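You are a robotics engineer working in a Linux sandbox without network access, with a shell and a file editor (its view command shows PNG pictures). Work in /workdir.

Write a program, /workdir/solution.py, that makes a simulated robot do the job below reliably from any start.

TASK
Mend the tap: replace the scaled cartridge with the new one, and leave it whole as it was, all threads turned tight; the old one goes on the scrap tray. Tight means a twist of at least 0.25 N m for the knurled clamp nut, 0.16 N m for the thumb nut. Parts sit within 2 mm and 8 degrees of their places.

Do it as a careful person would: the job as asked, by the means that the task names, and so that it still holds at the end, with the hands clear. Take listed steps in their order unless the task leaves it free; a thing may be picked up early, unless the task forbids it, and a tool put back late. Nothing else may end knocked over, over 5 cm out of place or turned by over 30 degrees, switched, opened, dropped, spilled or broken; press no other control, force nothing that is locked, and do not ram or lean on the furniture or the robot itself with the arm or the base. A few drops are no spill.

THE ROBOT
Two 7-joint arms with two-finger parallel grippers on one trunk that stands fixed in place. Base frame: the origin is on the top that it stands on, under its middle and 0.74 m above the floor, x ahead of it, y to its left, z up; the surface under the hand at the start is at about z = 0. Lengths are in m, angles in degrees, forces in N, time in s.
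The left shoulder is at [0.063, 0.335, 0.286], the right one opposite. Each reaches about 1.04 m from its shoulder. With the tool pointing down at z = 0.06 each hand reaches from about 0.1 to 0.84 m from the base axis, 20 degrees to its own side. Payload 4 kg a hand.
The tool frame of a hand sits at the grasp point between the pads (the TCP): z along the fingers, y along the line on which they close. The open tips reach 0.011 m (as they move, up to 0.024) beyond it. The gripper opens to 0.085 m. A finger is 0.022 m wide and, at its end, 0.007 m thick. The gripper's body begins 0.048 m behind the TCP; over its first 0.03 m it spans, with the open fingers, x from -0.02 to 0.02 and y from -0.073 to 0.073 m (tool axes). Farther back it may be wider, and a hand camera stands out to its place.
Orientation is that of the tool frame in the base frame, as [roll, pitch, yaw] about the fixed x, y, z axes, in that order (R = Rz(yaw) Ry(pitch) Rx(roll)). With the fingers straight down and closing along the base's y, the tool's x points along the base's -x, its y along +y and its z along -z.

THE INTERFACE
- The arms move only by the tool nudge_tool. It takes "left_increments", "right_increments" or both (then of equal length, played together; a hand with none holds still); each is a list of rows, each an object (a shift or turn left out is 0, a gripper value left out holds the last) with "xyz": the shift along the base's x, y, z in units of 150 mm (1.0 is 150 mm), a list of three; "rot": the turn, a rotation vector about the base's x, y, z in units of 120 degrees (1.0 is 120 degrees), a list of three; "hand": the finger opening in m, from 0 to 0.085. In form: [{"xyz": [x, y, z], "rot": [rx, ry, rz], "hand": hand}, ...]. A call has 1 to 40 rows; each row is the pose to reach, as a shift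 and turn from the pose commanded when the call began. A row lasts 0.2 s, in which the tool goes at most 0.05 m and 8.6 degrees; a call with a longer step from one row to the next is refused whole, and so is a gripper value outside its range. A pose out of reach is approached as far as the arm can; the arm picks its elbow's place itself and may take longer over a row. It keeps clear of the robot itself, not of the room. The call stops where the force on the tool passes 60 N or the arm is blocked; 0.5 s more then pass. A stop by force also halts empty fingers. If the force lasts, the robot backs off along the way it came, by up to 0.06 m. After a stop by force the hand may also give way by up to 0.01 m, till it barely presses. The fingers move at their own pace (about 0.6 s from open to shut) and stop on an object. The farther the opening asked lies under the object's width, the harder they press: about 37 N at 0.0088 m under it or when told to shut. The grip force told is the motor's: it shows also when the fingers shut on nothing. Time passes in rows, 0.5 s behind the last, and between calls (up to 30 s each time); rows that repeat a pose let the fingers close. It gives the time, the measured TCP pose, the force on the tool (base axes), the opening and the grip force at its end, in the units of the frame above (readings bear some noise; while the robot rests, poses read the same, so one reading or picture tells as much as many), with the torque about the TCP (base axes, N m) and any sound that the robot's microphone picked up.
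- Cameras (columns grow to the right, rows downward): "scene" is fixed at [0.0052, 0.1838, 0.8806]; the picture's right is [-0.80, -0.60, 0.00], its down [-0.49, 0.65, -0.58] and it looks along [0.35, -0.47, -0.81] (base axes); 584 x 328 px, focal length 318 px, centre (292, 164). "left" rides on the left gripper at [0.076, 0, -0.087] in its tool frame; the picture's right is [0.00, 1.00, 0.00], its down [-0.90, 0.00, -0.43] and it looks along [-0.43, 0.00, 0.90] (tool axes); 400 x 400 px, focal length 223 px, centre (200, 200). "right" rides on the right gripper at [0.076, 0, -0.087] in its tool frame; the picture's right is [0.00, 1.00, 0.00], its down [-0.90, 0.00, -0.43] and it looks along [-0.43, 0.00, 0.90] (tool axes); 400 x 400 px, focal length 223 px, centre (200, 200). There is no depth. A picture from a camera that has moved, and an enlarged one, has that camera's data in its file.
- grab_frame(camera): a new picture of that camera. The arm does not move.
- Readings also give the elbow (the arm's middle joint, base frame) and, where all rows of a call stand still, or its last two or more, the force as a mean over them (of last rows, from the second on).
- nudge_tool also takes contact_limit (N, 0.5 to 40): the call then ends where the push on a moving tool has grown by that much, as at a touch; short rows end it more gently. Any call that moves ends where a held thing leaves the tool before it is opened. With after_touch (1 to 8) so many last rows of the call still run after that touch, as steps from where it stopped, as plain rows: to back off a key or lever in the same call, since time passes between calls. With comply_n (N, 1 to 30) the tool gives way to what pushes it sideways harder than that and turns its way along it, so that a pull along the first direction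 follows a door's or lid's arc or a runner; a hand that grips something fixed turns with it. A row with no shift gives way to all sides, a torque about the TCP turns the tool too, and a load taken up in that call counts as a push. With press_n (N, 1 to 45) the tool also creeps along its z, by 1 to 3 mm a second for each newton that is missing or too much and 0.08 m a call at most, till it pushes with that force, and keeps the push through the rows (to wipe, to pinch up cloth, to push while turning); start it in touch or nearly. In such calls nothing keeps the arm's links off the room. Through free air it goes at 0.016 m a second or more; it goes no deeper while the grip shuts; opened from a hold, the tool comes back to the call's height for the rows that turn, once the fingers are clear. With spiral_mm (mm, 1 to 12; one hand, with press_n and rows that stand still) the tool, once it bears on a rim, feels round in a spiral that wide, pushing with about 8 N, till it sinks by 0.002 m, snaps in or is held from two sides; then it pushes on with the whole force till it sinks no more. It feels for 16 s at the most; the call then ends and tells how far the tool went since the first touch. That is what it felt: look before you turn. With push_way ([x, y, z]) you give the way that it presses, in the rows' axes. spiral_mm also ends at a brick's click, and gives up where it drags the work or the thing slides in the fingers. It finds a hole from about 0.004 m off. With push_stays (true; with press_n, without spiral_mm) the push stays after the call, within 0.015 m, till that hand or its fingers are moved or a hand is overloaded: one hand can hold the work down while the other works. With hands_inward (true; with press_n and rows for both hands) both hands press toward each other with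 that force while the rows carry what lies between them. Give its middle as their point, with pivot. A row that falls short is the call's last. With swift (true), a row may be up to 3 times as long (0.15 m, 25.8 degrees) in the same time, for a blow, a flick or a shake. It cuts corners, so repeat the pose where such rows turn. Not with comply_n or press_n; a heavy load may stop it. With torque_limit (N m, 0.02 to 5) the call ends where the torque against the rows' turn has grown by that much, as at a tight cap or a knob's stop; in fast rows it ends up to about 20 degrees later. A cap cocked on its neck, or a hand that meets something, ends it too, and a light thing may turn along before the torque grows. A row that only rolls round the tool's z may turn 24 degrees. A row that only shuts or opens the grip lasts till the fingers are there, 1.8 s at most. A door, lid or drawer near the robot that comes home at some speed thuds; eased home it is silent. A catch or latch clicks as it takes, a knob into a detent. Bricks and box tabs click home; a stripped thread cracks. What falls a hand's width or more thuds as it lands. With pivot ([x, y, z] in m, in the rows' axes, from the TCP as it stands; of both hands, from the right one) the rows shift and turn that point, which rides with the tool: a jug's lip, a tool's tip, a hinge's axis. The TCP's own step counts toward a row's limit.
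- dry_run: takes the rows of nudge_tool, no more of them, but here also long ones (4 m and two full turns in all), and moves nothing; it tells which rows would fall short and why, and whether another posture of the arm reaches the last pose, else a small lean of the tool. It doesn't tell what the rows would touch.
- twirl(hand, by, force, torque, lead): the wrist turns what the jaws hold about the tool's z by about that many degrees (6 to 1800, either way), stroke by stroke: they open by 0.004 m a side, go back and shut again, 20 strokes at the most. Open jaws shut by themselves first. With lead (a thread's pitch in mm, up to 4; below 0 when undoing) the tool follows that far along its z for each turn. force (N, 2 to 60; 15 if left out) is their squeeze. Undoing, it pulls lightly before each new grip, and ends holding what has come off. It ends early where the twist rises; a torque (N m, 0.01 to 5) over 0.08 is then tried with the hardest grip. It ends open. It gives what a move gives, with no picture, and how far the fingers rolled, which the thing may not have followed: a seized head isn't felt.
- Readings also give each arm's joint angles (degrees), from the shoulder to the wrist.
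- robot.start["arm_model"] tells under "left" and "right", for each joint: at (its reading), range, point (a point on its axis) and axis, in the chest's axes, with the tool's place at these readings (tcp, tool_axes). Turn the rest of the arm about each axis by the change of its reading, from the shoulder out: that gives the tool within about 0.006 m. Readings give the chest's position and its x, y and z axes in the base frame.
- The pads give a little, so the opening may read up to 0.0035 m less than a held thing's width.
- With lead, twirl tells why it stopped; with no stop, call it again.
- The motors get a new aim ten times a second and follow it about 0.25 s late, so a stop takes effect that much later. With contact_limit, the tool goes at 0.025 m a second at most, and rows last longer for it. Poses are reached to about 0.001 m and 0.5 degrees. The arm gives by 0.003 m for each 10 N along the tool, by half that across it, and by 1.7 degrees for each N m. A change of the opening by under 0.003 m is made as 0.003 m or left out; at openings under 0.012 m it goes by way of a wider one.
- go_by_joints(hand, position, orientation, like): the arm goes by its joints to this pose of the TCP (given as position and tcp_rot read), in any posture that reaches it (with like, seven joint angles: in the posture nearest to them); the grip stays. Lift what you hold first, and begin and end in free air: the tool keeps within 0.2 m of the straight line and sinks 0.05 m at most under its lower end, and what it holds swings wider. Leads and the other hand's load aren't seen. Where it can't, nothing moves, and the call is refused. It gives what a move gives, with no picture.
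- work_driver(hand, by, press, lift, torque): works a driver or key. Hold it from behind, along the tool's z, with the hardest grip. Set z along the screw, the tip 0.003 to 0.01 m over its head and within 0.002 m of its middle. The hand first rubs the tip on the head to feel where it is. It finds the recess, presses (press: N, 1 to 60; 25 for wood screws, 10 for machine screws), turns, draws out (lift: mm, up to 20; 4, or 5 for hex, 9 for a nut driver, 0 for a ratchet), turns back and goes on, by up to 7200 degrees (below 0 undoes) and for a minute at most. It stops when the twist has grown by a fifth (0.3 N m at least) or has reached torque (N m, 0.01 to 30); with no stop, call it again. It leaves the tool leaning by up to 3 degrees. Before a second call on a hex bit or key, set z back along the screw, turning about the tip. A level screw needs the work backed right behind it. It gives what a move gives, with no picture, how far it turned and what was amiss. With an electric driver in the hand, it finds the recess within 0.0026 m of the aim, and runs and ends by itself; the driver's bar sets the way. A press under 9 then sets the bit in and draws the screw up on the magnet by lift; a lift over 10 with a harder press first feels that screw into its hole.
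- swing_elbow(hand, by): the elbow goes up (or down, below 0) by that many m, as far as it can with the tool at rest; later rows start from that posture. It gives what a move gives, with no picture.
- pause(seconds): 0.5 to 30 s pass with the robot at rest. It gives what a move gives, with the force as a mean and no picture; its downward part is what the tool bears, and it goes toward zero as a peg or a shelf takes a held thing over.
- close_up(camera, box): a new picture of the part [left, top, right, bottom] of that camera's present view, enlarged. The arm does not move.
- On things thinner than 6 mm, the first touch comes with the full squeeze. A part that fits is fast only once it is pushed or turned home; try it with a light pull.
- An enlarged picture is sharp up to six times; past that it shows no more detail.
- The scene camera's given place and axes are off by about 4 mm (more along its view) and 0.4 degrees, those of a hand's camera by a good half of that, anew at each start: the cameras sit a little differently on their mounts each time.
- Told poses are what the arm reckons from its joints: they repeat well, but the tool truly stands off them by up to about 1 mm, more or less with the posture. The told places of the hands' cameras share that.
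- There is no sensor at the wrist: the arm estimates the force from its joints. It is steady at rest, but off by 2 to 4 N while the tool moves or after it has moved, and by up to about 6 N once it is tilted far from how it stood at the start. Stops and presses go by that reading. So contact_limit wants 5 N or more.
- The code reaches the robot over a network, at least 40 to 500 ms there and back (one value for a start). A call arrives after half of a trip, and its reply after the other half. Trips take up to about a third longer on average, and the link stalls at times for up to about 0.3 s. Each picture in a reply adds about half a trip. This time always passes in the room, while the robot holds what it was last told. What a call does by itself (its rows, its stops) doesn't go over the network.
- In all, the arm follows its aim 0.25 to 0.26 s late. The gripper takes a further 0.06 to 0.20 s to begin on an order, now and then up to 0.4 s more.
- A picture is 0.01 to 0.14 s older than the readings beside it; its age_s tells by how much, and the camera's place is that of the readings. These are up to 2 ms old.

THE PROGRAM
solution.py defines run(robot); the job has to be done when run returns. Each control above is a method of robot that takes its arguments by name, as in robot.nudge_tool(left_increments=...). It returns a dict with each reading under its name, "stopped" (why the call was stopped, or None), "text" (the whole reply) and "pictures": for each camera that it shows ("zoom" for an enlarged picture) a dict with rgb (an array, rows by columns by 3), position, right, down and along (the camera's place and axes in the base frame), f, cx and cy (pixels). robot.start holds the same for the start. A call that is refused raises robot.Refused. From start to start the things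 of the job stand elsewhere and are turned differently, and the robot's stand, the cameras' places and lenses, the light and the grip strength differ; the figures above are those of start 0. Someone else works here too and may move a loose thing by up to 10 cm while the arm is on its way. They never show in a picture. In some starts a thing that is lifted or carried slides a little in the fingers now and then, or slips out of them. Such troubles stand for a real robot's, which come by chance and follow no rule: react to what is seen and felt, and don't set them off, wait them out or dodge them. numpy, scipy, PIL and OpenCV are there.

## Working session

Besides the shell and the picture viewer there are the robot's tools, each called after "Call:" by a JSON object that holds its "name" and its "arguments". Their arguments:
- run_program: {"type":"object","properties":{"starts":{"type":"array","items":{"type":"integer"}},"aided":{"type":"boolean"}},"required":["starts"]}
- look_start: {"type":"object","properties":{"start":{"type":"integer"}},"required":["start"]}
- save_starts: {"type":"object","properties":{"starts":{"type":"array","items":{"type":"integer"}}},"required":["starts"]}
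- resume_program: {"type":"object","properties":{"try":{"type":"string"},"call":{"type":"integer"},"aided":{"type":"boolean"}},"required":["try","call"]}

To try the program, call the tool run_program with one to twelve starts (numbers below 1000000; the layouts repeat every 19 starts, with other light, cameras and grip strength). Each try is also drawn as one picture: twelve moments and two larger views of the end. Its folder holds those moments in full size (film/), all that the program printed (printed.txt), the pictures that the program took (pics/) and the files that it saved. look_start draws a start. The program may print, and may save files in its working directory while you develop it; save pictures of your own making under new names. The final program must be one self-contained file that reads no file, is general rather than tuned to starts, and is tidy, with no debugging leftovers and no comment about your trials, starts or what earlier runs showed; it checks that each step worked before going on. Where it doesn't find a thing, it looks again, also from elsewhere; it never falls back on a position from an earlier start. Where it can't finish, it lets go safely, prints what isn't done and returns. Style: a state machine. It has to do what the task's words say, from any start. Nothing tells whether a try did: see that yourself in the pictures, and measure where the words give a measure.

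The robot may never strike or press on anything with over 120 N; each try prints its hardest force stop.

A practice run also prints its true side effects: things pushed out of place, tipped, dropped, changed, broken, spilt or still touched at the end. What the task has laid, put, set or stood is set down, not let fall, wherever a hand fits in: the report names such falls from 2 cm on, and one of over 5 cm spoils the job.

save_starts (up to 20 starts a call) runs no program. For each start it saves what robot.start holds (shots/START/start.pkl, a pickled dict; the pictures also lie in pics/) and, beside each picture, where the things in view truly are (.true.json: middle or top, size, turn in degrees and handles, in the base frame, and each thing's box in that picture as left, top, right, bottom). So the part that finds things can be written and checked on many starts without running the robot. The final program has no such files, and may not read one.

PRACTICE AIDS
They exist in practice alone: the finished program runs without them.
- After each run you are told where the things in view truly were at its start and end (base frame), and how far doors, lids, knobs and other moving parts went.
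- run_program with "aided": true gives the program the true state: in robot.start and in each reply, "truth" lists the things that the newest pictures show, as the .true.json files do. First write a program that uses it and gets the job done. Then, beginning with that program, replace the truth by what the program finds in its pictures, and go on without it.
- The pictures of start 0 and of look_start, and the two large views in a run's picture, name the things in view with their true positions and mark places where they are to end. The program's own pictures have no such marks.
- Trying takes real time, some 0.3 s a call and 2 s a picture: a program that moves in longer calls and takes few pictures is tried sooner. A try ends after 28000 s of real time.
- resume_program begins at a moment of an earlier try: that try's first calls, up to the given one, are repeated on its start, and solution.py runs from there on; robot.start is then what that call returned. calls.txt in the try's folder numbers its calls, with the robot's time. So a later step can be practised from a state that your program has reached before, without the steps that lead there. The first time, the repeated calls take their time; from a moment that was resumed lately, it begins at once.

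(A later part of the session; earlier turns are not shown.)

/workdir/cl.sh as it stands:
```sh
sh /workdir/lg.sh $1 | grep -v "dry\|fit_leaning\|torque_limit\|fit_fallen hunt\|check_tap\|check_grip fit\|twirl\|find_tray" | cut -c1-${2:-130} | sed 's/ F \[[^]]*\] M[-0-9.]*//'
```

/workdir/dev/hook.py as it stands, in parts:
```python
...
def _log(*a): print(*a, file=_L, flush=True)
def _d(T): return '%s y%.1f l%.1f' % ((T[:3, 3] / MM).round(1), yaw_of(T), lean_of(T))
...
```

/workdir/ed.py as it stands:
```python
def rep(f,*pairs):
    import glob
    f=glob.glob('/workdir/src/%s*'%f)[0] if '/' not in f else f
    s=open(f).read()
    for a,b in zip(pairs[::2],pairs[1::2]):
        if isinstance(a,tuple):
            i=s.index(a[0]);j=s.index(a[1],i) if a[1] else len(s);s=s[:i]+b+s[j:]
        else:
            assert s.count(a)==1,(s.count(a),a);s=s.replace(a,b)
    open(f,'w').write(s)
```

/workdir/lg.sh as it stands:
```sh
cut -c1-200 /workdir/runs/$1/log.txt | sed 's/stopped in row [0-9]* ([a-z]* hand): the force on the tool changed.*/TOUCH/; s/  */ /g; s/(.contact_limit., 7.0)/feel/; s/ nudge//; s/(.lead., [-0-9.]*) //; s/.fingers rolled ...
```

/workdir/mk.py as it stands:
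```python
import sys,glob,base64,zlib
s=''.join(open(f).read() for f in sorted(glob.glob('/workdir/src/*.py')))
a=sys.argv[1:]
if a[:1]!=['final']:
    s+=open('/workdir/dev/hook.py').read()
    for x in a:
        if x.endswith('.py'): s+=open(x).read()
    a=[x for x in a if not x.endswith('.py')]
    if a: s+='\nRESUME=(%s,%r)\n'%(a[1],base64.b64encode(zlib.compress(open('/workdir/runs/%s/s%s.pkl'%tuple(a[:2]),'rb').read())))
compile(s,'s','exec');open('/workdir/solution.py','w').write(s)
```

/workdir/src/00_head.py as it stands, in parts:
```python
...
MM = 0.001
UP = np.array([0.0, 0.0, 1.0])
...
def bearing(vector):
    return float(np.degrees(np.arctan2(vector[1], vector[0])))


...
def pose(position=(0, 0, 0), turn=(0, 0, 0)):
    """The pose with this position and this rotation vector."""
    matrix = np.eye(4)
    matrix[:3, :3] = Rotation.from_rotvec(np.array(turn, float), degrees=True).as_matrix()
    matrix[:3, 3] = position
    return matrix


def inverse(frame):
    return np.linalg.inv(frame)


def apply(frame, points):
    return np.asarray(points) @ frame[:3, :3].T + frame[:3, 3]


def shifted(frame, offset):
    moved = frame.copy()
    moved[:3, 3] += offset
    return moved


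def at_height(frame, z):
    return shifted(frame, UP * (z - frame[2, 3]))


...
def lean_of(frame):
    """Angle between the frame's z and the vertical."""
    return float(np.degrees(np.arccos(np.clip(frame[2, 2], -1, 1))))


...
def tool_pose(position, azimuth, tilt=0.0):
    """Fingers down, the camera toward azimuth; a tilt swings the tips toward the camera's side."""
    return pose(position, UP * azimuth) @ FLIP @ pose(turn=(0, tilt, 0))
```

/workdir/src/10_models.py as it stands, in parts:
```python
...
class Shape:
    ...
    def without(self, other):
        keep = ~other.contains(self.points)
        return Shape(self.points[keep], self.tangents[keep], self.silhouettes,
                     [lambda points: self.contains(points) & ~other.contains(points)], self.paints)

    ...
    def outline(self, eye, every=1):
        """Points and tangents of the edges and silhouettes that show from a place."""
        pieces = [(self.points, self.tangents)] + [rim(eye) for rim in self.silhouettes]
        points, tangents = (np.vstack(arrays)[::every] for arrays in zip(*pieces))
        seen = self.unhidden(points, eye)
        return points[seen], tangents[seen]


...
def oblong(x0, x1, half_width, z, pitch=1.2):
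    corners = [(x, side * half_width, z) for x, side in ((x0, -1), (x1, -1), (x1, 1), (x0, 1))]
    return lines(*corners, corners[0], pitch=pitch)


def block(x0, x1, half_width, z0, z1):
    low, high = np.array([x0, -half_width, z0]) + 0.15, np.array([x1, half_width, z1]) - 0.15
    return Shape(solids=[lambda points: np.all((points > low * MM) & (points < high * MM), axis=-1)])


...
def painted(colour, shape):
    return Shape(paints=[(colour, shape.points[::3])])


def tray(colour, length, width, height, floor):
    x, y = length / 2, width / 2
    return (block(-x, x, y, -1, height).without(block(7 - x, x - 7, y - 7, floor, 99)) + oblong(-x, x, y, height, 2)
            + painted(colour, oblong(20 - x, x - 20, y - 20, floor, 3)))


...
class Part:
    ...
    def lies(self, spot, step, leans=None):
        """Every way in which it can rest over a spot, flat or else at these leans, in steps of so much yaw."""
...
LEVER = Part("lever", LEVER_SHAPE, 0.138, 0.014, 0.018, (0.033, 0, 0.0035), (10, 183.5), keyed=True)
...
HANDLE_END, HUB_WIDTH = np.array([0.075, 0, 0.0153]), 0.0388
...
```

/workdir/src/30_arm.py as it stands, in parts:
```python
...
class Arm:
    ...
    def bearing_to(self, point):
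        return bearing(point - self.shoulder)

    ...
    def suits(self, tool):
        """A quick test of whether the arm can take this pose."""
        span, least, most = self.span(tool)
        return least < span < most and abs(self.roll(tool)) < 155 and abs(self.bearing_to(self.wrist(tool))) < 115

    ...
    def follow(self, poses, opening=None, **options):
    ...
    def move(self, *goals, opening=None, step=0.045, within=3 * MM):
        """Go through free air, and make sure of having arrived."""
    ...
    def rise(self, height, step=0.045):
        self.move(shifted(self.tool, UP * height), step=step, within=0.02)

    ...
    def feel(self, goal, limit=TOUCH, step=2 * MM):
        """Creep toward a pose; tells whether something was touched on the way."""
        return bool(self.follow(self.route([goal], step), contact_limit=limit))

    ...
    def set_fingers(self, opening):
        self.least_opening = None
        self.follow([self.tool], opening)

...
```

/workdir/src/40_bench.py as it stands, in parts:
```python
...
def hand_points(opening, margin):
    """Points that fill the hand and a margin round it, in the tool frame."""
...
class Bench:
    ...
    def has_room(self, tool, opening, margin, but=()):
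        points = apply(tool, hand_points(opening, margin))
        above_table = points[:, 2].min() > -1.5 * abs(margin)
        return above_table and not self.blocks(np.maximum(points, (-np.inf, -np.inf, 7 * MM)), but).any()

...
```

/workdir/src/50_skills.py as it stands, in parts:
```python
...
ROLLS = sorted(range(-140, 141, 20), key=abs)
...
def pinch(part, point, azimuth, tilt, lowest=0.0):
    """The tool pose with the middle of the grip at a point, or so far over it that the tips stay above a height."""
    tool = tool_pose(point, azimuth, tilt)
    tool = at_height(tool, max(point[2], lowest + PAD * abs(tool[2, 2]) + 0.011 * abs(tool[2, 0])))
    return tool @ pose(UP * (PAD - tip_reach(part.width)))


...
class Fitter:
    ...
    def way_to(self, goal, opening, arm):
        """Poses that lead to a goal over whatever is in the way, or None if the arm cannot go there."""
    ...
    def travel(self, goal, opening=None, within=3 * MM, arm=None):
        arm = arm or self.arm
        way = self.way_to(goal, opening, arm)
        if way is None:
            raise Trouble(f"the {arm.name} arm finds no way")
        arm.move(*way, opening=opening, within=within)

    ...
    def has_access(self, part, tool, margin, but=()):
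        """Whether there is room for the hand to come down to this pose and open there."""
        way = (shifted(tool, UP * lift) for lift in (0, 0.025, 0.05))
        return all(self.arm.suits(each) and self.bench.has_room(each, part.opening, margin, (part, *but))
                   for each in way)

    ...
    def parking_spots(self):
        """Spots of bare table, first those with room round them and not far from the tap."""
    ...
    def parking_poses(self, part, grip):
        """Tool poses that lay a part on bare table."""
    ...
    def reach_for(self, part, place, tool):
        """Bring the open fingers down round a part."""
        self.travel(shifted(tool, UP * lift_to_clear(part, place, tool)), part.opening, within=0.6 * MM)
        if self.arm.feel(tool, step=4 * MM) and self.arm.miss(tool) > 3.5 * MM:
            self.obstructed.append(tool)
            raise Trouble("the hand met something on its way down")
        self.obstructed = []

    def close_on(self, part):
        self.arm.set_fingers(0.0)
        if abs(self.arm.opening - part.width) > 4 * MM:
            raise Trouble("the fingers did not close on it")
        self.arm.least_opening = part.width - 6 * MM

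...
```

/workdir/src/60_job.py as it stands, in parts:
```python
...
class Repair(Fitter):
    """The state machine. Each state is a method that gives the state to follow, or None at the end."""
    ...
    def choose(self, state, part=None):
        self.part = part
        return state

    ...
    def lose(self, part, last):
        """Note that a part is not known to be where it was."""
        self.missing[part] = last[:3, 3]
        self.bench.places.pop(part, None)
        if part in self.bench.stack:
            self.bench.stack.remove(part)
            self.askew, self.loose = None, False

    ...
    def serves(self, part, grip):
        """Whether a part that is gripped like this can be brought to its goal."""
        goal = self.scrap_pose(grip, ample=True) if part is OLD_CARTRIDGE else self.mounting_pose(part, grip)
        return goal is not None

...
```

```bash
cd /workdir && python - <<'E'
from ed import rep
rep('10',('def tray(','DOT_RADIUS, DOT'),'''def tray(colour, length, width, height, inset, floor=4):
    """A tray whose rim shows its clearest edge so far inside its outline."""
    x, y = length / 2, width / 2
    return (block(-x, x, y, -1, height).without(block(7 - x, x - 7, y - 7, floor, 99))
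            + oblong(inset - x, x - inset, y - inset, height, 2)
            + painted(colour, oblong(20 - x, x - 20, y - 20, floor, 3)))


''','tray("red", 130, 100, 28, 4), tray("blue", 160, 110, 11, 4)','tray("red", 130, 100, 28, 3), tray("blue", 160, 110, 11, 0)')
rep('50','(0,), (0.25, 0.3, 0.35))','(4,), (0.27, 0.32, 0.37))')
E
grep -l "tip_lever_over" runs/*/log.txt; grep -h -B3 -A3 "tip_lever_over" runs/0[23]*/log.txt | cut -c1-150 | head -60; cat dev/drop.py; ls dev
```

```text
runs/033_start111/log.txt
runs/034_start24/log.txt
runs/035_start24/log.txt
    fit_leaning fit p[94] 0.49 [ 57.4 370.2  91.4] y-17.3 l87.4 0.2s
    fit_leaning fit p[94] 0.59 [ 61.9 370.4  69.8] y-17.8 l88.8 0.2s
== #541 t996 fetch lever
== #541 t996 tip_lever_over lever
!! TROUBLE the hand cannot get at it
== #541 t996 recover lever
== #543 t1005 fetch lever
== #543 t1005 tip_lever_over lever
!! TROUBLE the hand cannot get at it
== #543 t1005 recover lever
== #545 t1006 fetch lever
== #545 t1006 tip_lever_over lever
!! TROUBLE the hand cannot get at it
== #545 t1006 recover lever
== #547 t1008 fetch lever
== #547 t1008 tip_lever_over lever
!! TROUBLE the hand cannot get at it
== #547 t1008 recover lever
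== #549 t1010 fetch lever
== #549 t1010 tip_lever_over lever
!! TROUBLE the hand cannot get at it
== #549 t1010 recover lever
== #551 t1011 fetch lever
--
    fit_leaning fit p[76, 77] 0.11 [496.4 370.5  -2. ] y-41.3 l5.8 0.7s
    fit_leaning fit p[76, 77] 0.10 [500.6 360.4  12. ] y-38.5 l16.0 0.6s
== #692 t1292 fetch lever
== #692 t1292 tip_lever_over lever
== #692 t1292 pull_out lever
  #698 l nudge ('contact_limit', 7.0) [402.8  99.4  31.2] F [-1.2  1.   2.4] M-0.17 w26.5   
  #699 l nudge [402.8  99.5  31.3] F [-1.2  1.   2.7] M-0.16 w14.0   
--
    fit_leaning fit p[143, 144] 0.27 [522.1 394.8   7.9] y-7.4 l89.8 0.5s
    fit_leaning fit p[143, 144] 0.19 [530.  396.1  33.5] y10.8 l92.3 0.5s
== #1176 t1998 fetch lever
== #1176 t1998 tip_lever_over lever
== #1176 t1998 pull_out lever
!! TROUBLE the hand cannot get at it
== #1176 t1998 recover lever
--
    fit_leaning fit p[196, 197] 0.13 [359.8 719.    9.4] y-175.2 l84.8 0.5s
    fit_leaning fit p[196, 197] 0.12 [359.1 721.    3.9] y-173.2 l96.1 0.5s
== #1339 t2400 fetch lever
== #1339 t2400 tip_lever_over lever
== #1339 t2400 pull_out lever
!! TROUBLE the hand cannot get at it
== #1339 t2400 recover lever
--
    fit_leaning fit p[249, 250] 0.14 [153.6 723.1  14.4] y17.6 l88.0 0.5s
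    fit_leaning fit p[249, 250] 0.12 [153.8 721.9  18.5] y-8.2 l89.3 0.5s
== #1505 t2815 fetch lever
== #1505 t2815 tip_lever_over lever
== #1505 t2815 pull_out lever
!! TROUBLE the hand cannot get at it
== #1505 t2815 recover lever
--
    fit_leaning fit p[299, 300] 0.14 [179.  712.3  93.6] y-56.0 l108.7 0.5s
    fit_leaning fit p[299, 300] 0.18 [173.  709.6  88. ] y34.9 l143.5 0.5s
== #1660 t3209 fetch lever
== #1660 t3209 tip_lever_over lever

def setup(j):
    rng = np.random.default_rng(int(np.asarray(j.arm.whole_picture['rgb']).sum())); done = set()
    def drop(s):
        done.add(s.part); s.check_grip()
        tool = first(s.parking_poses(s.part, s.grip))
        for _ in range(9):
            tilt, h = rng.choice([0, 30, 50, 65, -40]), rng.uniform(0.06, 0.14)
            goal = tool_pose(tool[:3, 3] + UP * h, azimuth_of(tool) if tilt <= 0 else s.arm.bearing_to(tool[:3, 3]) + rng.uniform(-70, 70), tilt)
            if s.arm.suits(goal) and s.bench.has_room(goal, OPEN, 0.01) and s.way_to(goal, None, s.arm): break
        s.travel(goal); _log('DROP', s.part.name, tilt, round(h, 3), _d(goal))
        s.arm.follow([s.arm.tool], s.part.width + 0.012); s.arm.least_opening = None
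        raise j.arm.robot.Refused('drop')
    for name in ('put_down', 'set_on'):
        def g(s, f=getattr(Repair, name)):
            if s.part not in done:
                try: drop(s)
                except s.troubles: return s.recover
            return f(s)
        g.__name__ = name; setattr(Repair, name, g)
c1.py
cl.py
col.py
corr0.npy
drop.py
drop2.py
e1.py
e10.py
e11.py
e12.py
e13.py
e14.py
e15.py
e2.py
e3.py
e4.py
e5.py
e6.py
e7.py
e8.py
e9.py
fits.py
g1.py
gap.py
geo.py
hook.py
lint.py
load.py
m1.py
m2.py
m3.py
m4.py
m5.py
m6.py
plan.py
probe.py
rel.py
rs.py
s1.py
s2.py
sc.py
sr.py
src_bak1
src_bak2
st.py
t1.py
t2.py
t3.py
t4.py
tw.py
xlib.py
```

```bash
cd /workdir && cat > dev/drop3.py <<'E'

def setup(j):
    rng = np.random.default_rng(int(np.asarray(j.arm.whole_picture['rgb']).sum())); n = [0]
    ns = Repair.next_state
    def drop():
        s = j; n[0] += 1; s.visits.clear(); s.failures.clear()
        if n[0] > 5: print('all drops recovered'); return None
        for tool in islice(s.parking_poses(LEVER, s.grip), 40):
            place = tool @ s.grip
            roll = rng.choice([-1, 1]) * rng.uniform(80, 108)
            goal = place @ pose(turn=(roll, 0, 0)) @ inverse(s.grip)
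            goal = shifted(goal, UP * (0.02 - apply(goal, hand_points(0.03, 0))[:, 2].min()))
            if s.arm.suits(goal) and s.bench.has_room(goal, 0.03, 0.012) and s.way_to(goal, None, s.arm): break
        s.travel(goal); _log('DROP', round(roll), _d(goal @ s.grip))
        s.arm.least_opening = None; s.arm.follow([s.arm.tool], 0.03); s.arm.follow([goal @ pose(-UP * 0.045)])
        s.arm.rise(0.1); s.travel(at_height(tool, 0.2))
        return s.recover
    def next_state(s):
        if LEVER in s.bench.stack or s.missing or not s.bench.charted: return ns(s)
        if s.held: return s.choose(drop if s.serves(LEVER, s.grip) else s.put_down, LEVER)
        return s.choose(s.fetch, LEVER)
    Repair.next_state = next_state
E
python mk.py dev/drop3.py
```

```text
(no output)
```

Call:
{"name": "run_program", "arguments": {"starts": [38,42], "aided": true}}

```text
start 38: the program ran to its end; ended at 454 s after 235 calls; force stops 0; side effects: tap lever is still touched; picture: runs/043_start38/film.png
truly, at the start (base frame, m): new cartridge middle [0.266, 0.008, 0.036], turned -88.0 degrees; tap lever middle [0.27, -0.14, 0.149], turned -90.0 degrees; dome cover middle [0.308, -0.14, 0.12], turned -90.0 degrees; thumb nut middle [0.308, -0.14, 0.159], turned -90.0 degrees; scrap tray middle [0.248, -0.362, 0.014], turned -21.0 degrees; mixer tap leaflet middle [0.561, -0.24, 0.133], turned -91.0 degrees; spare mixer tap middle [0.29, -0.14, 0.058], turned -90.0 degrees; yellow whale t-shirt middle [0.604, -0.547, 0.033], its own corners (two of the hem, then the upper outer ends) [[0.692, -0.512, 0.013], [0.61, -0.507, 0.002], [0.527, -0.479, 0.004], [0.639, -0.639, 0.001]], the middle of its top edge [0.523, -0.585, 0.006], 21%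 lying open; blue spares tray middle [0.267, 0.028, 0.006], turned -88.0 degrees
truly, at the end (base frame, m): new cartridge middle [0.266, 0.008, 0.036], turned -88.0 degrees; tap lever middle [0.411, 0.136, 0.047], turned -60.0 degrees; dome cover middle [0.309, -0.139, 0.12], turned -90.0 degrees; thumb nut middle [0.416, 0.04, 0.007], turned 175.0 degrees; scaled cartridge middle [0.307, -0.139, 0.128], turned -90.0 degrees; scrap tray middle [0.248, -0.362, 0.014], turned -21.0 degrees; blue spares tray middle [0.267, 0.028, 0.006], turned -88.0 degrees; folded blue t-shirt middle [0.594, 0.244, 0.03], turned 91.0 degrees; folded grey t-shirt middle [0.598, 0.251, 0.01], turned 89.0 degrees; spare mixer tap middle [0.291, -0.139, 0.058], turned -90.0 degrees; mixer tap leaflet middle [0.561, -0.24, 0.133], turned -91.0 degrees
#133 drop (lever): the left hand did not arrive. stopped in row 23 (left hand): the arm was blocked (hand on 
#136 drop (lever): the left hand did not arrive. stopped in row 9 (left hand): the arm was blocked (hand on s
#169 drop (lever): the left hand did not arrive. stopped in row 17 (left hand): the arm was blocked (hand on 
all drops recovered

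start 42: the program ran to its end; ended at 808 s after 405 calls; force stops 0; side effects: tap lever is still touched; tap lever was dropped, not set down; picture: runs/043_start42/film.png
truly, at the start (base frame, m): new cartridge middle [0.237, 0.369, 0.036], turned -90.0 degrees; tap lever middle [0.22, 0.21, 0.149], turned -90.0 degrees; dome cover middle [0.258, 0.21, 0.12], turned -90.0 degrees; thumb nut middle [0.258, 0.21, 0.159], turned -90.0 degrees; scrap tray middle [0.182, 0.01, 0.014], turned -161.0 degrees; folded blue t-shirt middle [0.544, 0.594, 0.03], turned 91.0 degrees; folded grey t-shirt middle [0.548, 0.601, 0.01], turned 89.0 degrees; mixer tap leaflet middle [0.563, 0.219, 0.133], turned -84.0 degrees; spare mixer tap middle [0.24, 0.21, 0.058], turned -90.0 degrees; yellow whale t-shirt middle [0.554, -0.197, 0.033], its own corners (two of the hem, then the upper outer ends) [[0.642, -0.162, 0.013], [0.56, -0.157, 0.002], [0.477, -0.129, 0.004], [0.589, -0.289, 0.001]], the middle of its top edge [0.473, -0.235, 0.006], 21% lying open; blue spares tray middle [0.238, 0.389, 0.006], turned -90.0 degrees
truly, at the end (base frame, m): new cartridge middle [0.237, 0.369, 0.036], turned -90.0 degrees; tap lever middle [0.353, -0.043, 0.081], turned 175.0 degrees; dome cover middle [0.258, 0.21, 0.12], turned -90.0 degrees; scaled cartridge middle [0.256, 0.21, 0.128], turned -90.0 degrees; scrap tray middle [0.182, 0.01, 0.014], turned -161.0 degrees; yellow whale t-shirt middle [0.554, -0.197, 0.033], its own corners (two of the hem, then the upper outer ends) [[0.642, -0.162, 0.013], [0.56, -0.157, 0.002], [0.477, -0.129, 0.004], [0.589, -0.289, 0.001]], the middle of its top edge [0.473, -0.235, 0.006], 21% lying open; spare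 mixer tap middle [0.241, 0.21, 0.058], turned -90.0 degrees; mixer tap leaflet middle [0.564, 0.219, 0.133], turned -84.0 degrees; blue spares tray middle [0.238, 0.389, 0.006], turned -90.0 degrees
#176 drop (lever): the right arm finds no way
#399 drop (lever): the right arm finds no way
#403 drop (lever): the right arm finds no way
all drops recovered
```

```bash
cd /workdir && for r in 043_start38 043_start42; do sh cl.sh $r 120 | sed -n '/take_off lever/,$p' | grep -v "look_round\|^ grip\|go_by\|recover\|SHORT"; done; grep -h "blocked" runs/043_start38/log.txt | grep TROUBLE | cut -c1-250
```

```text
== #116 t233 take_off lever
 #126 l feel [ 276.5 -139.4 167.6] w34.0 
 #127 l [ 276.6 -139.6 167.9] w19.2 
 #128 l feel [ 276.5 -139.7 177.6] w19.2 
 #133 l [412. 127.3 217.5] w18.9 stopped in row 23 (left hand): the arm was blocked (hand on some
!! TROUBLE the left hand did not arrive. stopped in row 23 (left hand): the arm was blocked (hand on something outside);
 #136 l [412.2 125.9 179.4] w18.9 stopped in row 9 (left hand): the arm was blocked (hand on som
!! TROUBLE the left hand did not arrive. stopped in row 9 (left hand): the arm was blocked (hand on something outside); 
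DROP 101 [445.2 145.1 139.9] y141.5 l101.1
 #144 l [413.7 160.6 199.3] w30.0 {'heard': 'thud', 'hardest press of base, trunk or arm so far
== #145 t281 search lever
 fit_fallen fit p[26, 27] 0.60 [447.6 161.9 3.5] y-175.1 l10.0 0.5s
== #154 t296 fetch lever
 check_place fit p[28] 0.56 [447.9 161.6 3.5] y-175.3 l10.0 0.2s
 #164 l feel [412.6 158.8 26.2] w34.3 {'hardest press of base, trunk or arm so far': '64 N', 's
 #165 l [412.7 158.8 26.4] w18.9 {'hardest press of base, trunk or arm so far': '64 N', 'stops s
 #169 l [405.9 129.3 144.7] w18.9 stopped in row 17 (left hand): the arm was blocked (hand on s
!! TROUBLE the left hand did not arrive. stopped in row 17 (left hand): the arm was blocked (hand on something outside);
DROP -89 [423.4 155.3 100.3] y-178.2 l89.0
 #178 l [388.4 160.1 199.7] w30.0 {'heard': 'thud', 'hardest press of base, trunk or arm so far
== #179 t335 search lever
 fit_fallen fit p[30, 31] 0.50 [343.3 226.4 15.5] y113.3 l176.5 0.5s
== #188 t349 fetch lever
 check_place fit p[32] 0.53 [343.2 225.3 15.5] y113.2 l176.5 0.2s
 #196 l feel [376.5 147.2 28.1] w33.5 {'hardest press of base, trunk or arm so far': '64 N', 'st
 #197 l [376.4 147.2 28.1] w18.9 {'hardest press of base, trunk or arm so far': '64 N', 'stops 
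== #198 t368 put_down lever
== #199 t368 turn_lever_over lever
 #205 l feel [400.6 132.1 100.4] w18.9 {'hardest press of base, trunk or arm so far': '64 N', 'sto
 #206 l feel [401.8 132.8 88.8] w18.9 TOUCH
 #207 l ('contact_limit', 30) [368.2 111.7 28.9] w18.9 {'hardest press of base, trunk or arm so 
== #213 t415 search lever
 fit_fallen fit p[35, 36] 0.59 [444.6 155.8 3.6] y-150.0 l10.0 0.6s
== #222 t431 fetch lever
 check_place fit p[37] 0.56 [444.4 155.7 3.6] y-150.5 l10.0 0.3s
 #232 l feel [414.2 138.7 26. ] w34.3 {'hardest press of base, trunk or arm so far': '64 N', 's
 #233 l [414.3 138.6 26. ] w19.2 {'hardest press of base, trunk or arm so far': '64 N', 'stops 
END cpu 61
== #115 t230 take_off lever
 #123 r feel [227.4 210.6 167.3] w34.4 
 #124 r [227.4 210.8 167.5] w19.2 
 #125 r feel [227.3 210.4 177.1] w18.9 
DROP 102 [371.3 -26.3 141.6] y-10.1 l101.3
 #140 r [406.6 -25.9 200.1] w30.1 {'heard': 'thud'}
== #145 t295 search lever
 fit_fallen fit p[25, 26] 0.56 [385.6 32.4 3.7] y-54.5 l10.0 0.5s
== #154 t311 fetch lever
 check_place fit p[27] 0.56 [385.7 32.3 3.7] y-54.2 l10.0 0.2s
 #166 r feel [405.9 4.9 25.8] w33.5 
 #167 r [405.8 4.6 25.6] w18.9 
DROP 94 [371.3 -26.3 108.2] y-8.6 l94.1
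!! TROUBLE the right arm finds no way
== #181 t364 search lever
 fit_fallen fit p[29, 30] 0.07 [495.8 -89.6 14.9] y72.8 l176.5 0.4s
 fit_fallen fit p[33, 34] 0.13 [ 320.8 -380.1 14.5] y2.0 l176.5 0.5s
 fit_fallen fit p[37, 38] 0.45 [603.6 -23. 15.3] y142.1 l176.5 0.5s
== #214 t439 fetch lever
 check_place fit p[39] 0.51 [603.5 -22.8 15.3] y142.2 l176.5 0.2s
 #223 r feel [665.5 -71.5 27.8] w33.5 
 #224 r [665.7 -71.6 27.9] w18.9 
== #225 t463 put_down lever
 #230 r feel [406.8 57.9 41.8] w18.9 
 #231 r feel [407.6 58.3 28. ] w18.9 TOUCH
 check_place fit p[41] 0.50 [404.9 138.2 15.1] y101.8 l176.5 0.2s
== #236 t480 fetch lever
 check_place fit p[42] 0.40 [404.9 138.5 15.1] y101.9 l176.5 0.2s
 #246 r feel [408.7 49.7 25.3] w34.1 
 #247 r [408.7 49.6 25.4] w19.2 
== #248 t493 put_down lever
== #249 t493 turn_lever_over lever
 #253 r feel [410.8 104.3 105.2] w19.2 
 #254 r feel [410. 104.5 96.3] w18.9 TOUCH
 #255 r ('contact_limit', 30) [363.9 111.9 29.9] w18.9 
== #257 t513 search lever
 fit_fallen fit p[45, 46] 0.61 [447.1 100.9 3.1] y172.3 l10.0 0.6s
== #266 t530 fetch lever
 check_place fit p[47] 0.62 [446.9 100.6 3.1] y172.3 l10.0 0.2s
 #278 r feel [410. 105.9 27.1] w34.4 
 #279 r [410. 105.9 27.4] w18.9 
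DROP -96 [438.4 100.4 118.9] y-176.7 l96.2
 #289 r [401. 106.1 199.6] w30.1 {'heard': 'thud'}
== #290 t569 search lever
 fit_fallen fit p[49, 50] 0.24 [510.2 -3.2 2.3] y7.5 l90.0 0.5s
 fit_fallen fit p[51, 52] 0.22 [354. 194.9 15.1] y-81.5 l176.5 0.5s
 fit_fallen fit p[55, 56] 0.07 [ 522.3 -132.3 14.7] y-7.8 l176.5 0.4s
 fit_fallen fit p[58, 59] 0.49 [339.9 304. 15.2] y96.1 l176.5 0.5s
== #326 t649 fetch lever
== #326 t649 pull_out lever
 #333 r feel [339.9 303.9 26.1] w51.2 
 #334 r [340. 304. 26.5] w36.0 
 #338 r feel [346.5 -12.3 26.6] w36.0 TOUCH
== #340 t688 search lever
 fit_fallen fit p[61, 62] 0.48 [346.6 -12.2 14.9] y95.9 l176.5 0.5s
== #349 t706 fetch lever
 check_place fit p[63] 0.44 [346.8 -11.9 14.9] y95.4 l176.5 0.2s
 #358 r feel [ 355.3 -100.9 22.9] w33.5 
 #359 r [ 355.2 -100.9 22.9] w18.9 
== #360 t726 put_down lever
== #361 t726 turn_lever_over lever
 #367 r feel [353.7 -30.4 102.8] w18.9 
 #368 r feel [353.9 -30.8 90.2] w18.9 TOUCH
 #369 r ('contact_limit', 30) [356.3 1.2 28.1] w18.9 
== #375 t766 search lever
 fit_fallen fit p[66, 67] 0.51 [349. -80.9 3.1] y85.2 l10.0 0.5s
== #384 t782 fetch lever
 check_place fit p[68] 0.50 [349.1 -80.8 3.1] y84.9 l10.0 0.2s
 #394 r feel [351.9 -46.8 25.5] w34.4 
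 #395 r [351.9 -46.6 25.7] w19.2 
!! TROUBLE the right arm finds no way
!! TROUBLE the right arm finds no way
END cpu 158
!! TROUBLE the left hand did not arrive. stopped in row 23 (left hand): the arm was blocked (hand on something outside); the commanded pose is now the measured one
!! TROUBLE the left hand did not arrive. stopped in row 9 (left hand): the arm was blocked (hand on something outside); the commanded pose is now the measured one
!! TROUBLE the left hand did not arrive. stopped in row 17 (left hand): the arm was blocked (hand on something outside); the commanded pose is now the measured one
```

```bash
cd /workdir && cat > dev/edge.py <<'E'

def setup(j):
    n = [0]; ns = Repair.next_state
    def stand():
        s = j; n[0] += 1; s.visits.clear(); s.failures.clear()
        if n[0] > 3: return None
        place = s.bench.places[LEVER]; taken = replace(LEVER, width=HUB_WIDTH); mid = apply(place, UP * 0.007)
        opts = []
        for side in (35, -35, 145, -145)[::(-1) ** n[0]]:
            for t0, dt in ((-35, 90), (55, -90)):
                tool = pinch(taken, mid, bearing(place[:, 0]) + side, t0, 3 * MM); grip = inverse(tool) @ place
                for spot in islice(s.parking_spots(), 3):
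                    for az in s.arm.bearing_to(spot) + np.array(ROLLS[:9]):
                        g = min((tool_pose(spot, az, t) for t in range(-45, 70)), key=lambda g: abs(lean_of(g @ grip) - 90))
                        g = shifted(g, spot + UP * 0.022 - apply(g @ grip, UP * 0.007))
                        if (g @ grip)[2, 0] > 0.3 and abs(lean_of(g @ grip) - 90) < 2 and s.has_access(taken, tool, 0.003) and s.has_access(taken, g, 0.005): opts.append((tool, g, grip))
        tool, g, grip = opts[0]
        s.reach_for(taken, place, tool); s.close_on(taken); s.arm.rise(0.1); s.lose(LEVER, g)
        s.travel(shifted(g, UP * 0.08)); s.arm.feel(shifted(g, -UP * 0.01), step=3 * MM); _log('DROP', _d(s.arm.tool @ grip))
        s.arm.set_fingers(0.045); s.arm.set_fingers(0.085); s.arm.move(s.arm.tool @ pose(-UP * 0.04), step=0.004); s.arm.rise(0.05)
        return s.next_state()
    def next_state(s):
        if s.missing or not s.bench.charted: return ns(s)
        if s.held: return s.choose(s.put_down, LEVER)
        return s.choose(stand if lean_of(s.bench.places[LEVER]) < 45 else s.fetch, LEVER)
    Repair.next_state = next_state
E
python mk.py 043_start42 257 dev/edge.py
```

```text
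(no output)
```

Call:
{"name": "resume_program", "arguments": {"try": "043_start42", "call": 257, "aided": true}}

```text
start 42: the program ran to its end; ended at 706 s after 80 calls; force stops 0; side effects: none; picture: runs/044_start42/film.png
truly, at the start (base frame, m): new cartridge middle [0.237, 0.369, 0.036], turned -90.0 degrees; tap lever middle [0.22, 0.21, 0.149], turned -90.0 degrees; dome cover middle [0.258, 0.21, 0.12], turned -90.0 degrees; thumb nut middle [0.258, 0.21, 0.159], turned -90.0 degrees; scrap tray middle [0.182, 0.01, 0.014], turned -161.0 degrees; folded blue t-shirt middle [0.544, 0.594, 0.03], turned 91.0 degrees; folded grey t-shirt middle [0.548, 0.601, 0.01], turned 89.0 degrees; mixer tap leaflet middle [0.563, 0.219, 0.133], turned -84.0 degrees; spare mixer tap middle [0.24, 0.21, 0.058], turned -90.0 degrees; yellow whale t-shirt middle [0.554, -0.197, 0.033], its own corners (two of the hem, then the upper outer ends) [[0.642, -0.162, 0.013], [0.56, -0.157, 0.002], [0.477, -0.129, 0.004], [0.589, -0.289, 0.001]], the middle of its top edge [0.473, -0.235, 0.006], 21% lying open; blue spares tray middle [0.238, 0.389, 0.006], turned -90.0 degrees
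truly, at the end (base frame, m): new cartridge middle [0.237, 0.369, 0.036], turned -90.0 degrees; tap lever middle [0.388, -0.086, 0.007], turned 76.0 degrees; dome cover middle [0.258, 0.21, 0.12], turned -90.0 degrees; thumb nut middle [0.297, 0.095, 0.007], turned 86.0 degrees; scaled cartridge middle [0.256, 0.21, 0.128], turned -90.0 degrees; scrap tray middle [0.182, 0.01, 0.014], turned -161.0 degrees; yellow whale t-shirt middle [0.554, -0.197, 0.033], its own corners (two of the hem, then the upper outer ends) [[0.642, -0.162, 0.013], [0.56, -0.157, 0.002], [0.477, -0.129, 0.004], [0.589, -0.289, 0.001]], the middle of its top edge [0.473, -0.235, 0.006], 21% lying open; spare mixer tap middle [0.241, 0.21, 0.058], turned -90.0 degrees; mixer tap leaflet middle [0.564, 0.219, 0.133], turned -84.0 degrees; blue spares tray middle [0.238, 0.389, 0.006], turned -90.0 degrees
```

```bash
cd /workdir && sh cl.sh 044_start42 120 | grep -v "look_round\|^ grip\|go_by\|recover\|SHORT"
```

```text
== #257 t0 search lever
 fit_fallen fit p[2, 3] 0.62 [447.2 100.6 2.3] y172.2 l10.0 0.5s
 #271 r feel [435.5 95.7 24.4] w55.2 
 #272 r [435.8 95.9 26.9] w38.1 
 #276 r feel [361.1 -32.1 26.7] w36.0 TOUCH
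DROP [344.4 -49.9 16.9] y-163.3 l89.9
== #280 t569 search lever
 fit_fallen fit p[5, 6] 0.60 [333.6 -50.7 2.8] y131.4 l10.0 0.5s
 #293 r feel [324.9 -48.3 28. ] w55.2 
 #294 r [324.8 -49.1 28.6] w38.4 
 #298 r feel [389.9 94.6 21.1] w36.3 
DROP [411.8 109.2 15.5] y3.2 l90.4
== #307 t640 search lever
 fit_fallen fit p[8, 9] 0.55 [432. 110.6 3.6] y-75.3 l10.0 0.5s
 #319 r feel [427.6 98. 24.7] w55.2 
 #320 r [427.6 98.4 26.3] w38.1 
 #324 r feel [351.3 -28.8 26.5] w37.5 TOUCH
DROP [348.8 -51.7 16.4] y-66.0 l89.5
== #328 t691 search lever
 fit_fallen fit p[11, 12] 0.59 [349.8 -75.8 2.8] y-14.1 l10.0 0.5s
END cpu 46
```

```bash
cd /workdir && cat > dev/edge2.py <<'E'

def setup(j):
    ns = Repair.next_state; n = [0]
    def next_state(s):
        if s.missing: return ns(s)
        n[0] += 1
        if n[0] > 1: return None
        s.bench.places[LEVER] = LEVER.lies(np.array([0.36, -0.06, 0]), 90)[-3]; _log(_d(s.bench.places[LEVER]), s.bench.places[LEVER][:3, 2])
        return s.choose(s.fetch, LEVER)
    Repair.next_state = next_state
E
python mk.py 043_start42 257 dev/edge2.py
```

```text
(no output)
```

Call:
{"name": "resume_program", "arguments": {"try": "043_start42", "call": 257}}

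```text
start 42: the program ran to its end; ended at 630 s after 51 calls; force stops 0; side effects: none; picture: runs/045_start42/film.png
truly, at the start (base frame, m): new cartridge middle [0.237, 0.369, 0.036], turned -90.0 degrees; tap lever middle [0.22, 0.21, 0.149], turned -90.0 degrees; dome cover middle [0.258, 0.21, 0.12], turned -90.0 degrees; thumb nut middle [0.258, 0.21, 0.159], turned -90.0 degrees; scrap tray middle [0.182, 0.01, 0.014], turned -161.0 degrees; folded blue t-shirt middle [0.544, 0.594, 0.03], turned 91.0 degrees; folded grey t-shirt middle [0.548, 0.601, 0.01], turned 89.0 degrees; mixer tap leaflet middle [0.563, 0.219, 0.133], turned -84.0 degrees; spare mixer tap middle [0.24, 0.21, 0.058], turned -90.0 degrees; yellow whale t-shirt middle [0.554, -0.197, 0.033], its own corners (two of the hem, then the upper outer ends) [[0.642, -0.162, 0.013], [0.56, -0.157, 0.002], [0.477, -0.129, 0.004], [0.589, -0.289, 0.001]], the middle of its top edge [0.473, -0.235, 0.006], 21% lying open; blue spares tray middle [0.238, 0.389, 0.006], turned -90.0 degrees
truly, at the end (base frame, m): new cartridge middle [0.237, 0.369, 0.036], turned -90.0 degrees; tap lever middle [0.409, 0.106, 0.007], turned -98.0 degrees; dome cover middle [0.258, 0.21, 0.12], turned -90.0 degrees; thumb nut middle [0.297, 0.095, 0.007], turned 86.0 degrees; scaled cartridge middle [0.256, 0.21, 0.128], turned -90.0 degrees; scrap tray middle [0.182, 0.01, 0.014], turned -161.0 degrees; mixer tap leaflet middle [0.564, 0.219, 0.133], turned -84.0 degrees; spare mixer tap middle [0.241, 0.21, 0.058], turned -90.0 degrees; yellow whale t-shirt middle [0.554, -0.197, 0.033], its own corners (two of the hem, then the upper outer ends) [[0.642, -0.162, 0.013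], [0.56, -0.157, 0.002], [0.477, -0.129, 0.004], [0.589, -0.289, 0.001]], the middle of its top edge [0.473, -0.235, 0.006], 21% lying open; blue spares tray middle [0.238, 0.389, 0.006], turned -90.0 degrees
```

```bash
cd /workdir && sh cl.sh 045_start42 120 | grep -v "look_round\|^ grip\|go_by\|recover\|SHORT"
```

```text
== #257 t0 search lever
 fit_fallen fit p[2, 3] 0.61 [447.1 100.8 3. ] y172.3 l10.0 0.5s
[353. -92.8 19.4] y83.5 l90.0 [ 1. -0. 0.]
== #266 t530 fetch lever
== #266 t530 tip_lever_over lever
 #270 r feel [384.6 -92.4 54.3] w0.0 
 #271 r feel [345.3 -92.9 55.5] w0.0 
== #272 t547 search lever
 fit_fallen fit p[5, 6] 0.07 [ 452.2 -169.9 13.6] y-107.3 l176.5 0.4s
 fit_fallen fit p[9, 10] 0.14 [ 314.4 -380.2 14.6] y2.0 l176.5 0.5s
 fit_fallen fit p[11, 12] 0.13 [ 458.3 -373.9 18.9] y-176.1 l90.0 0.4s
 fit_fallen fit p[14, 15] 0.58 [447. 100.7 3.2] y172.3 l10.0 0.5s
END cpu 47
```

```bash
cd /workdir && python mk.py dev/drop2.py
```

```text
(no output)
```

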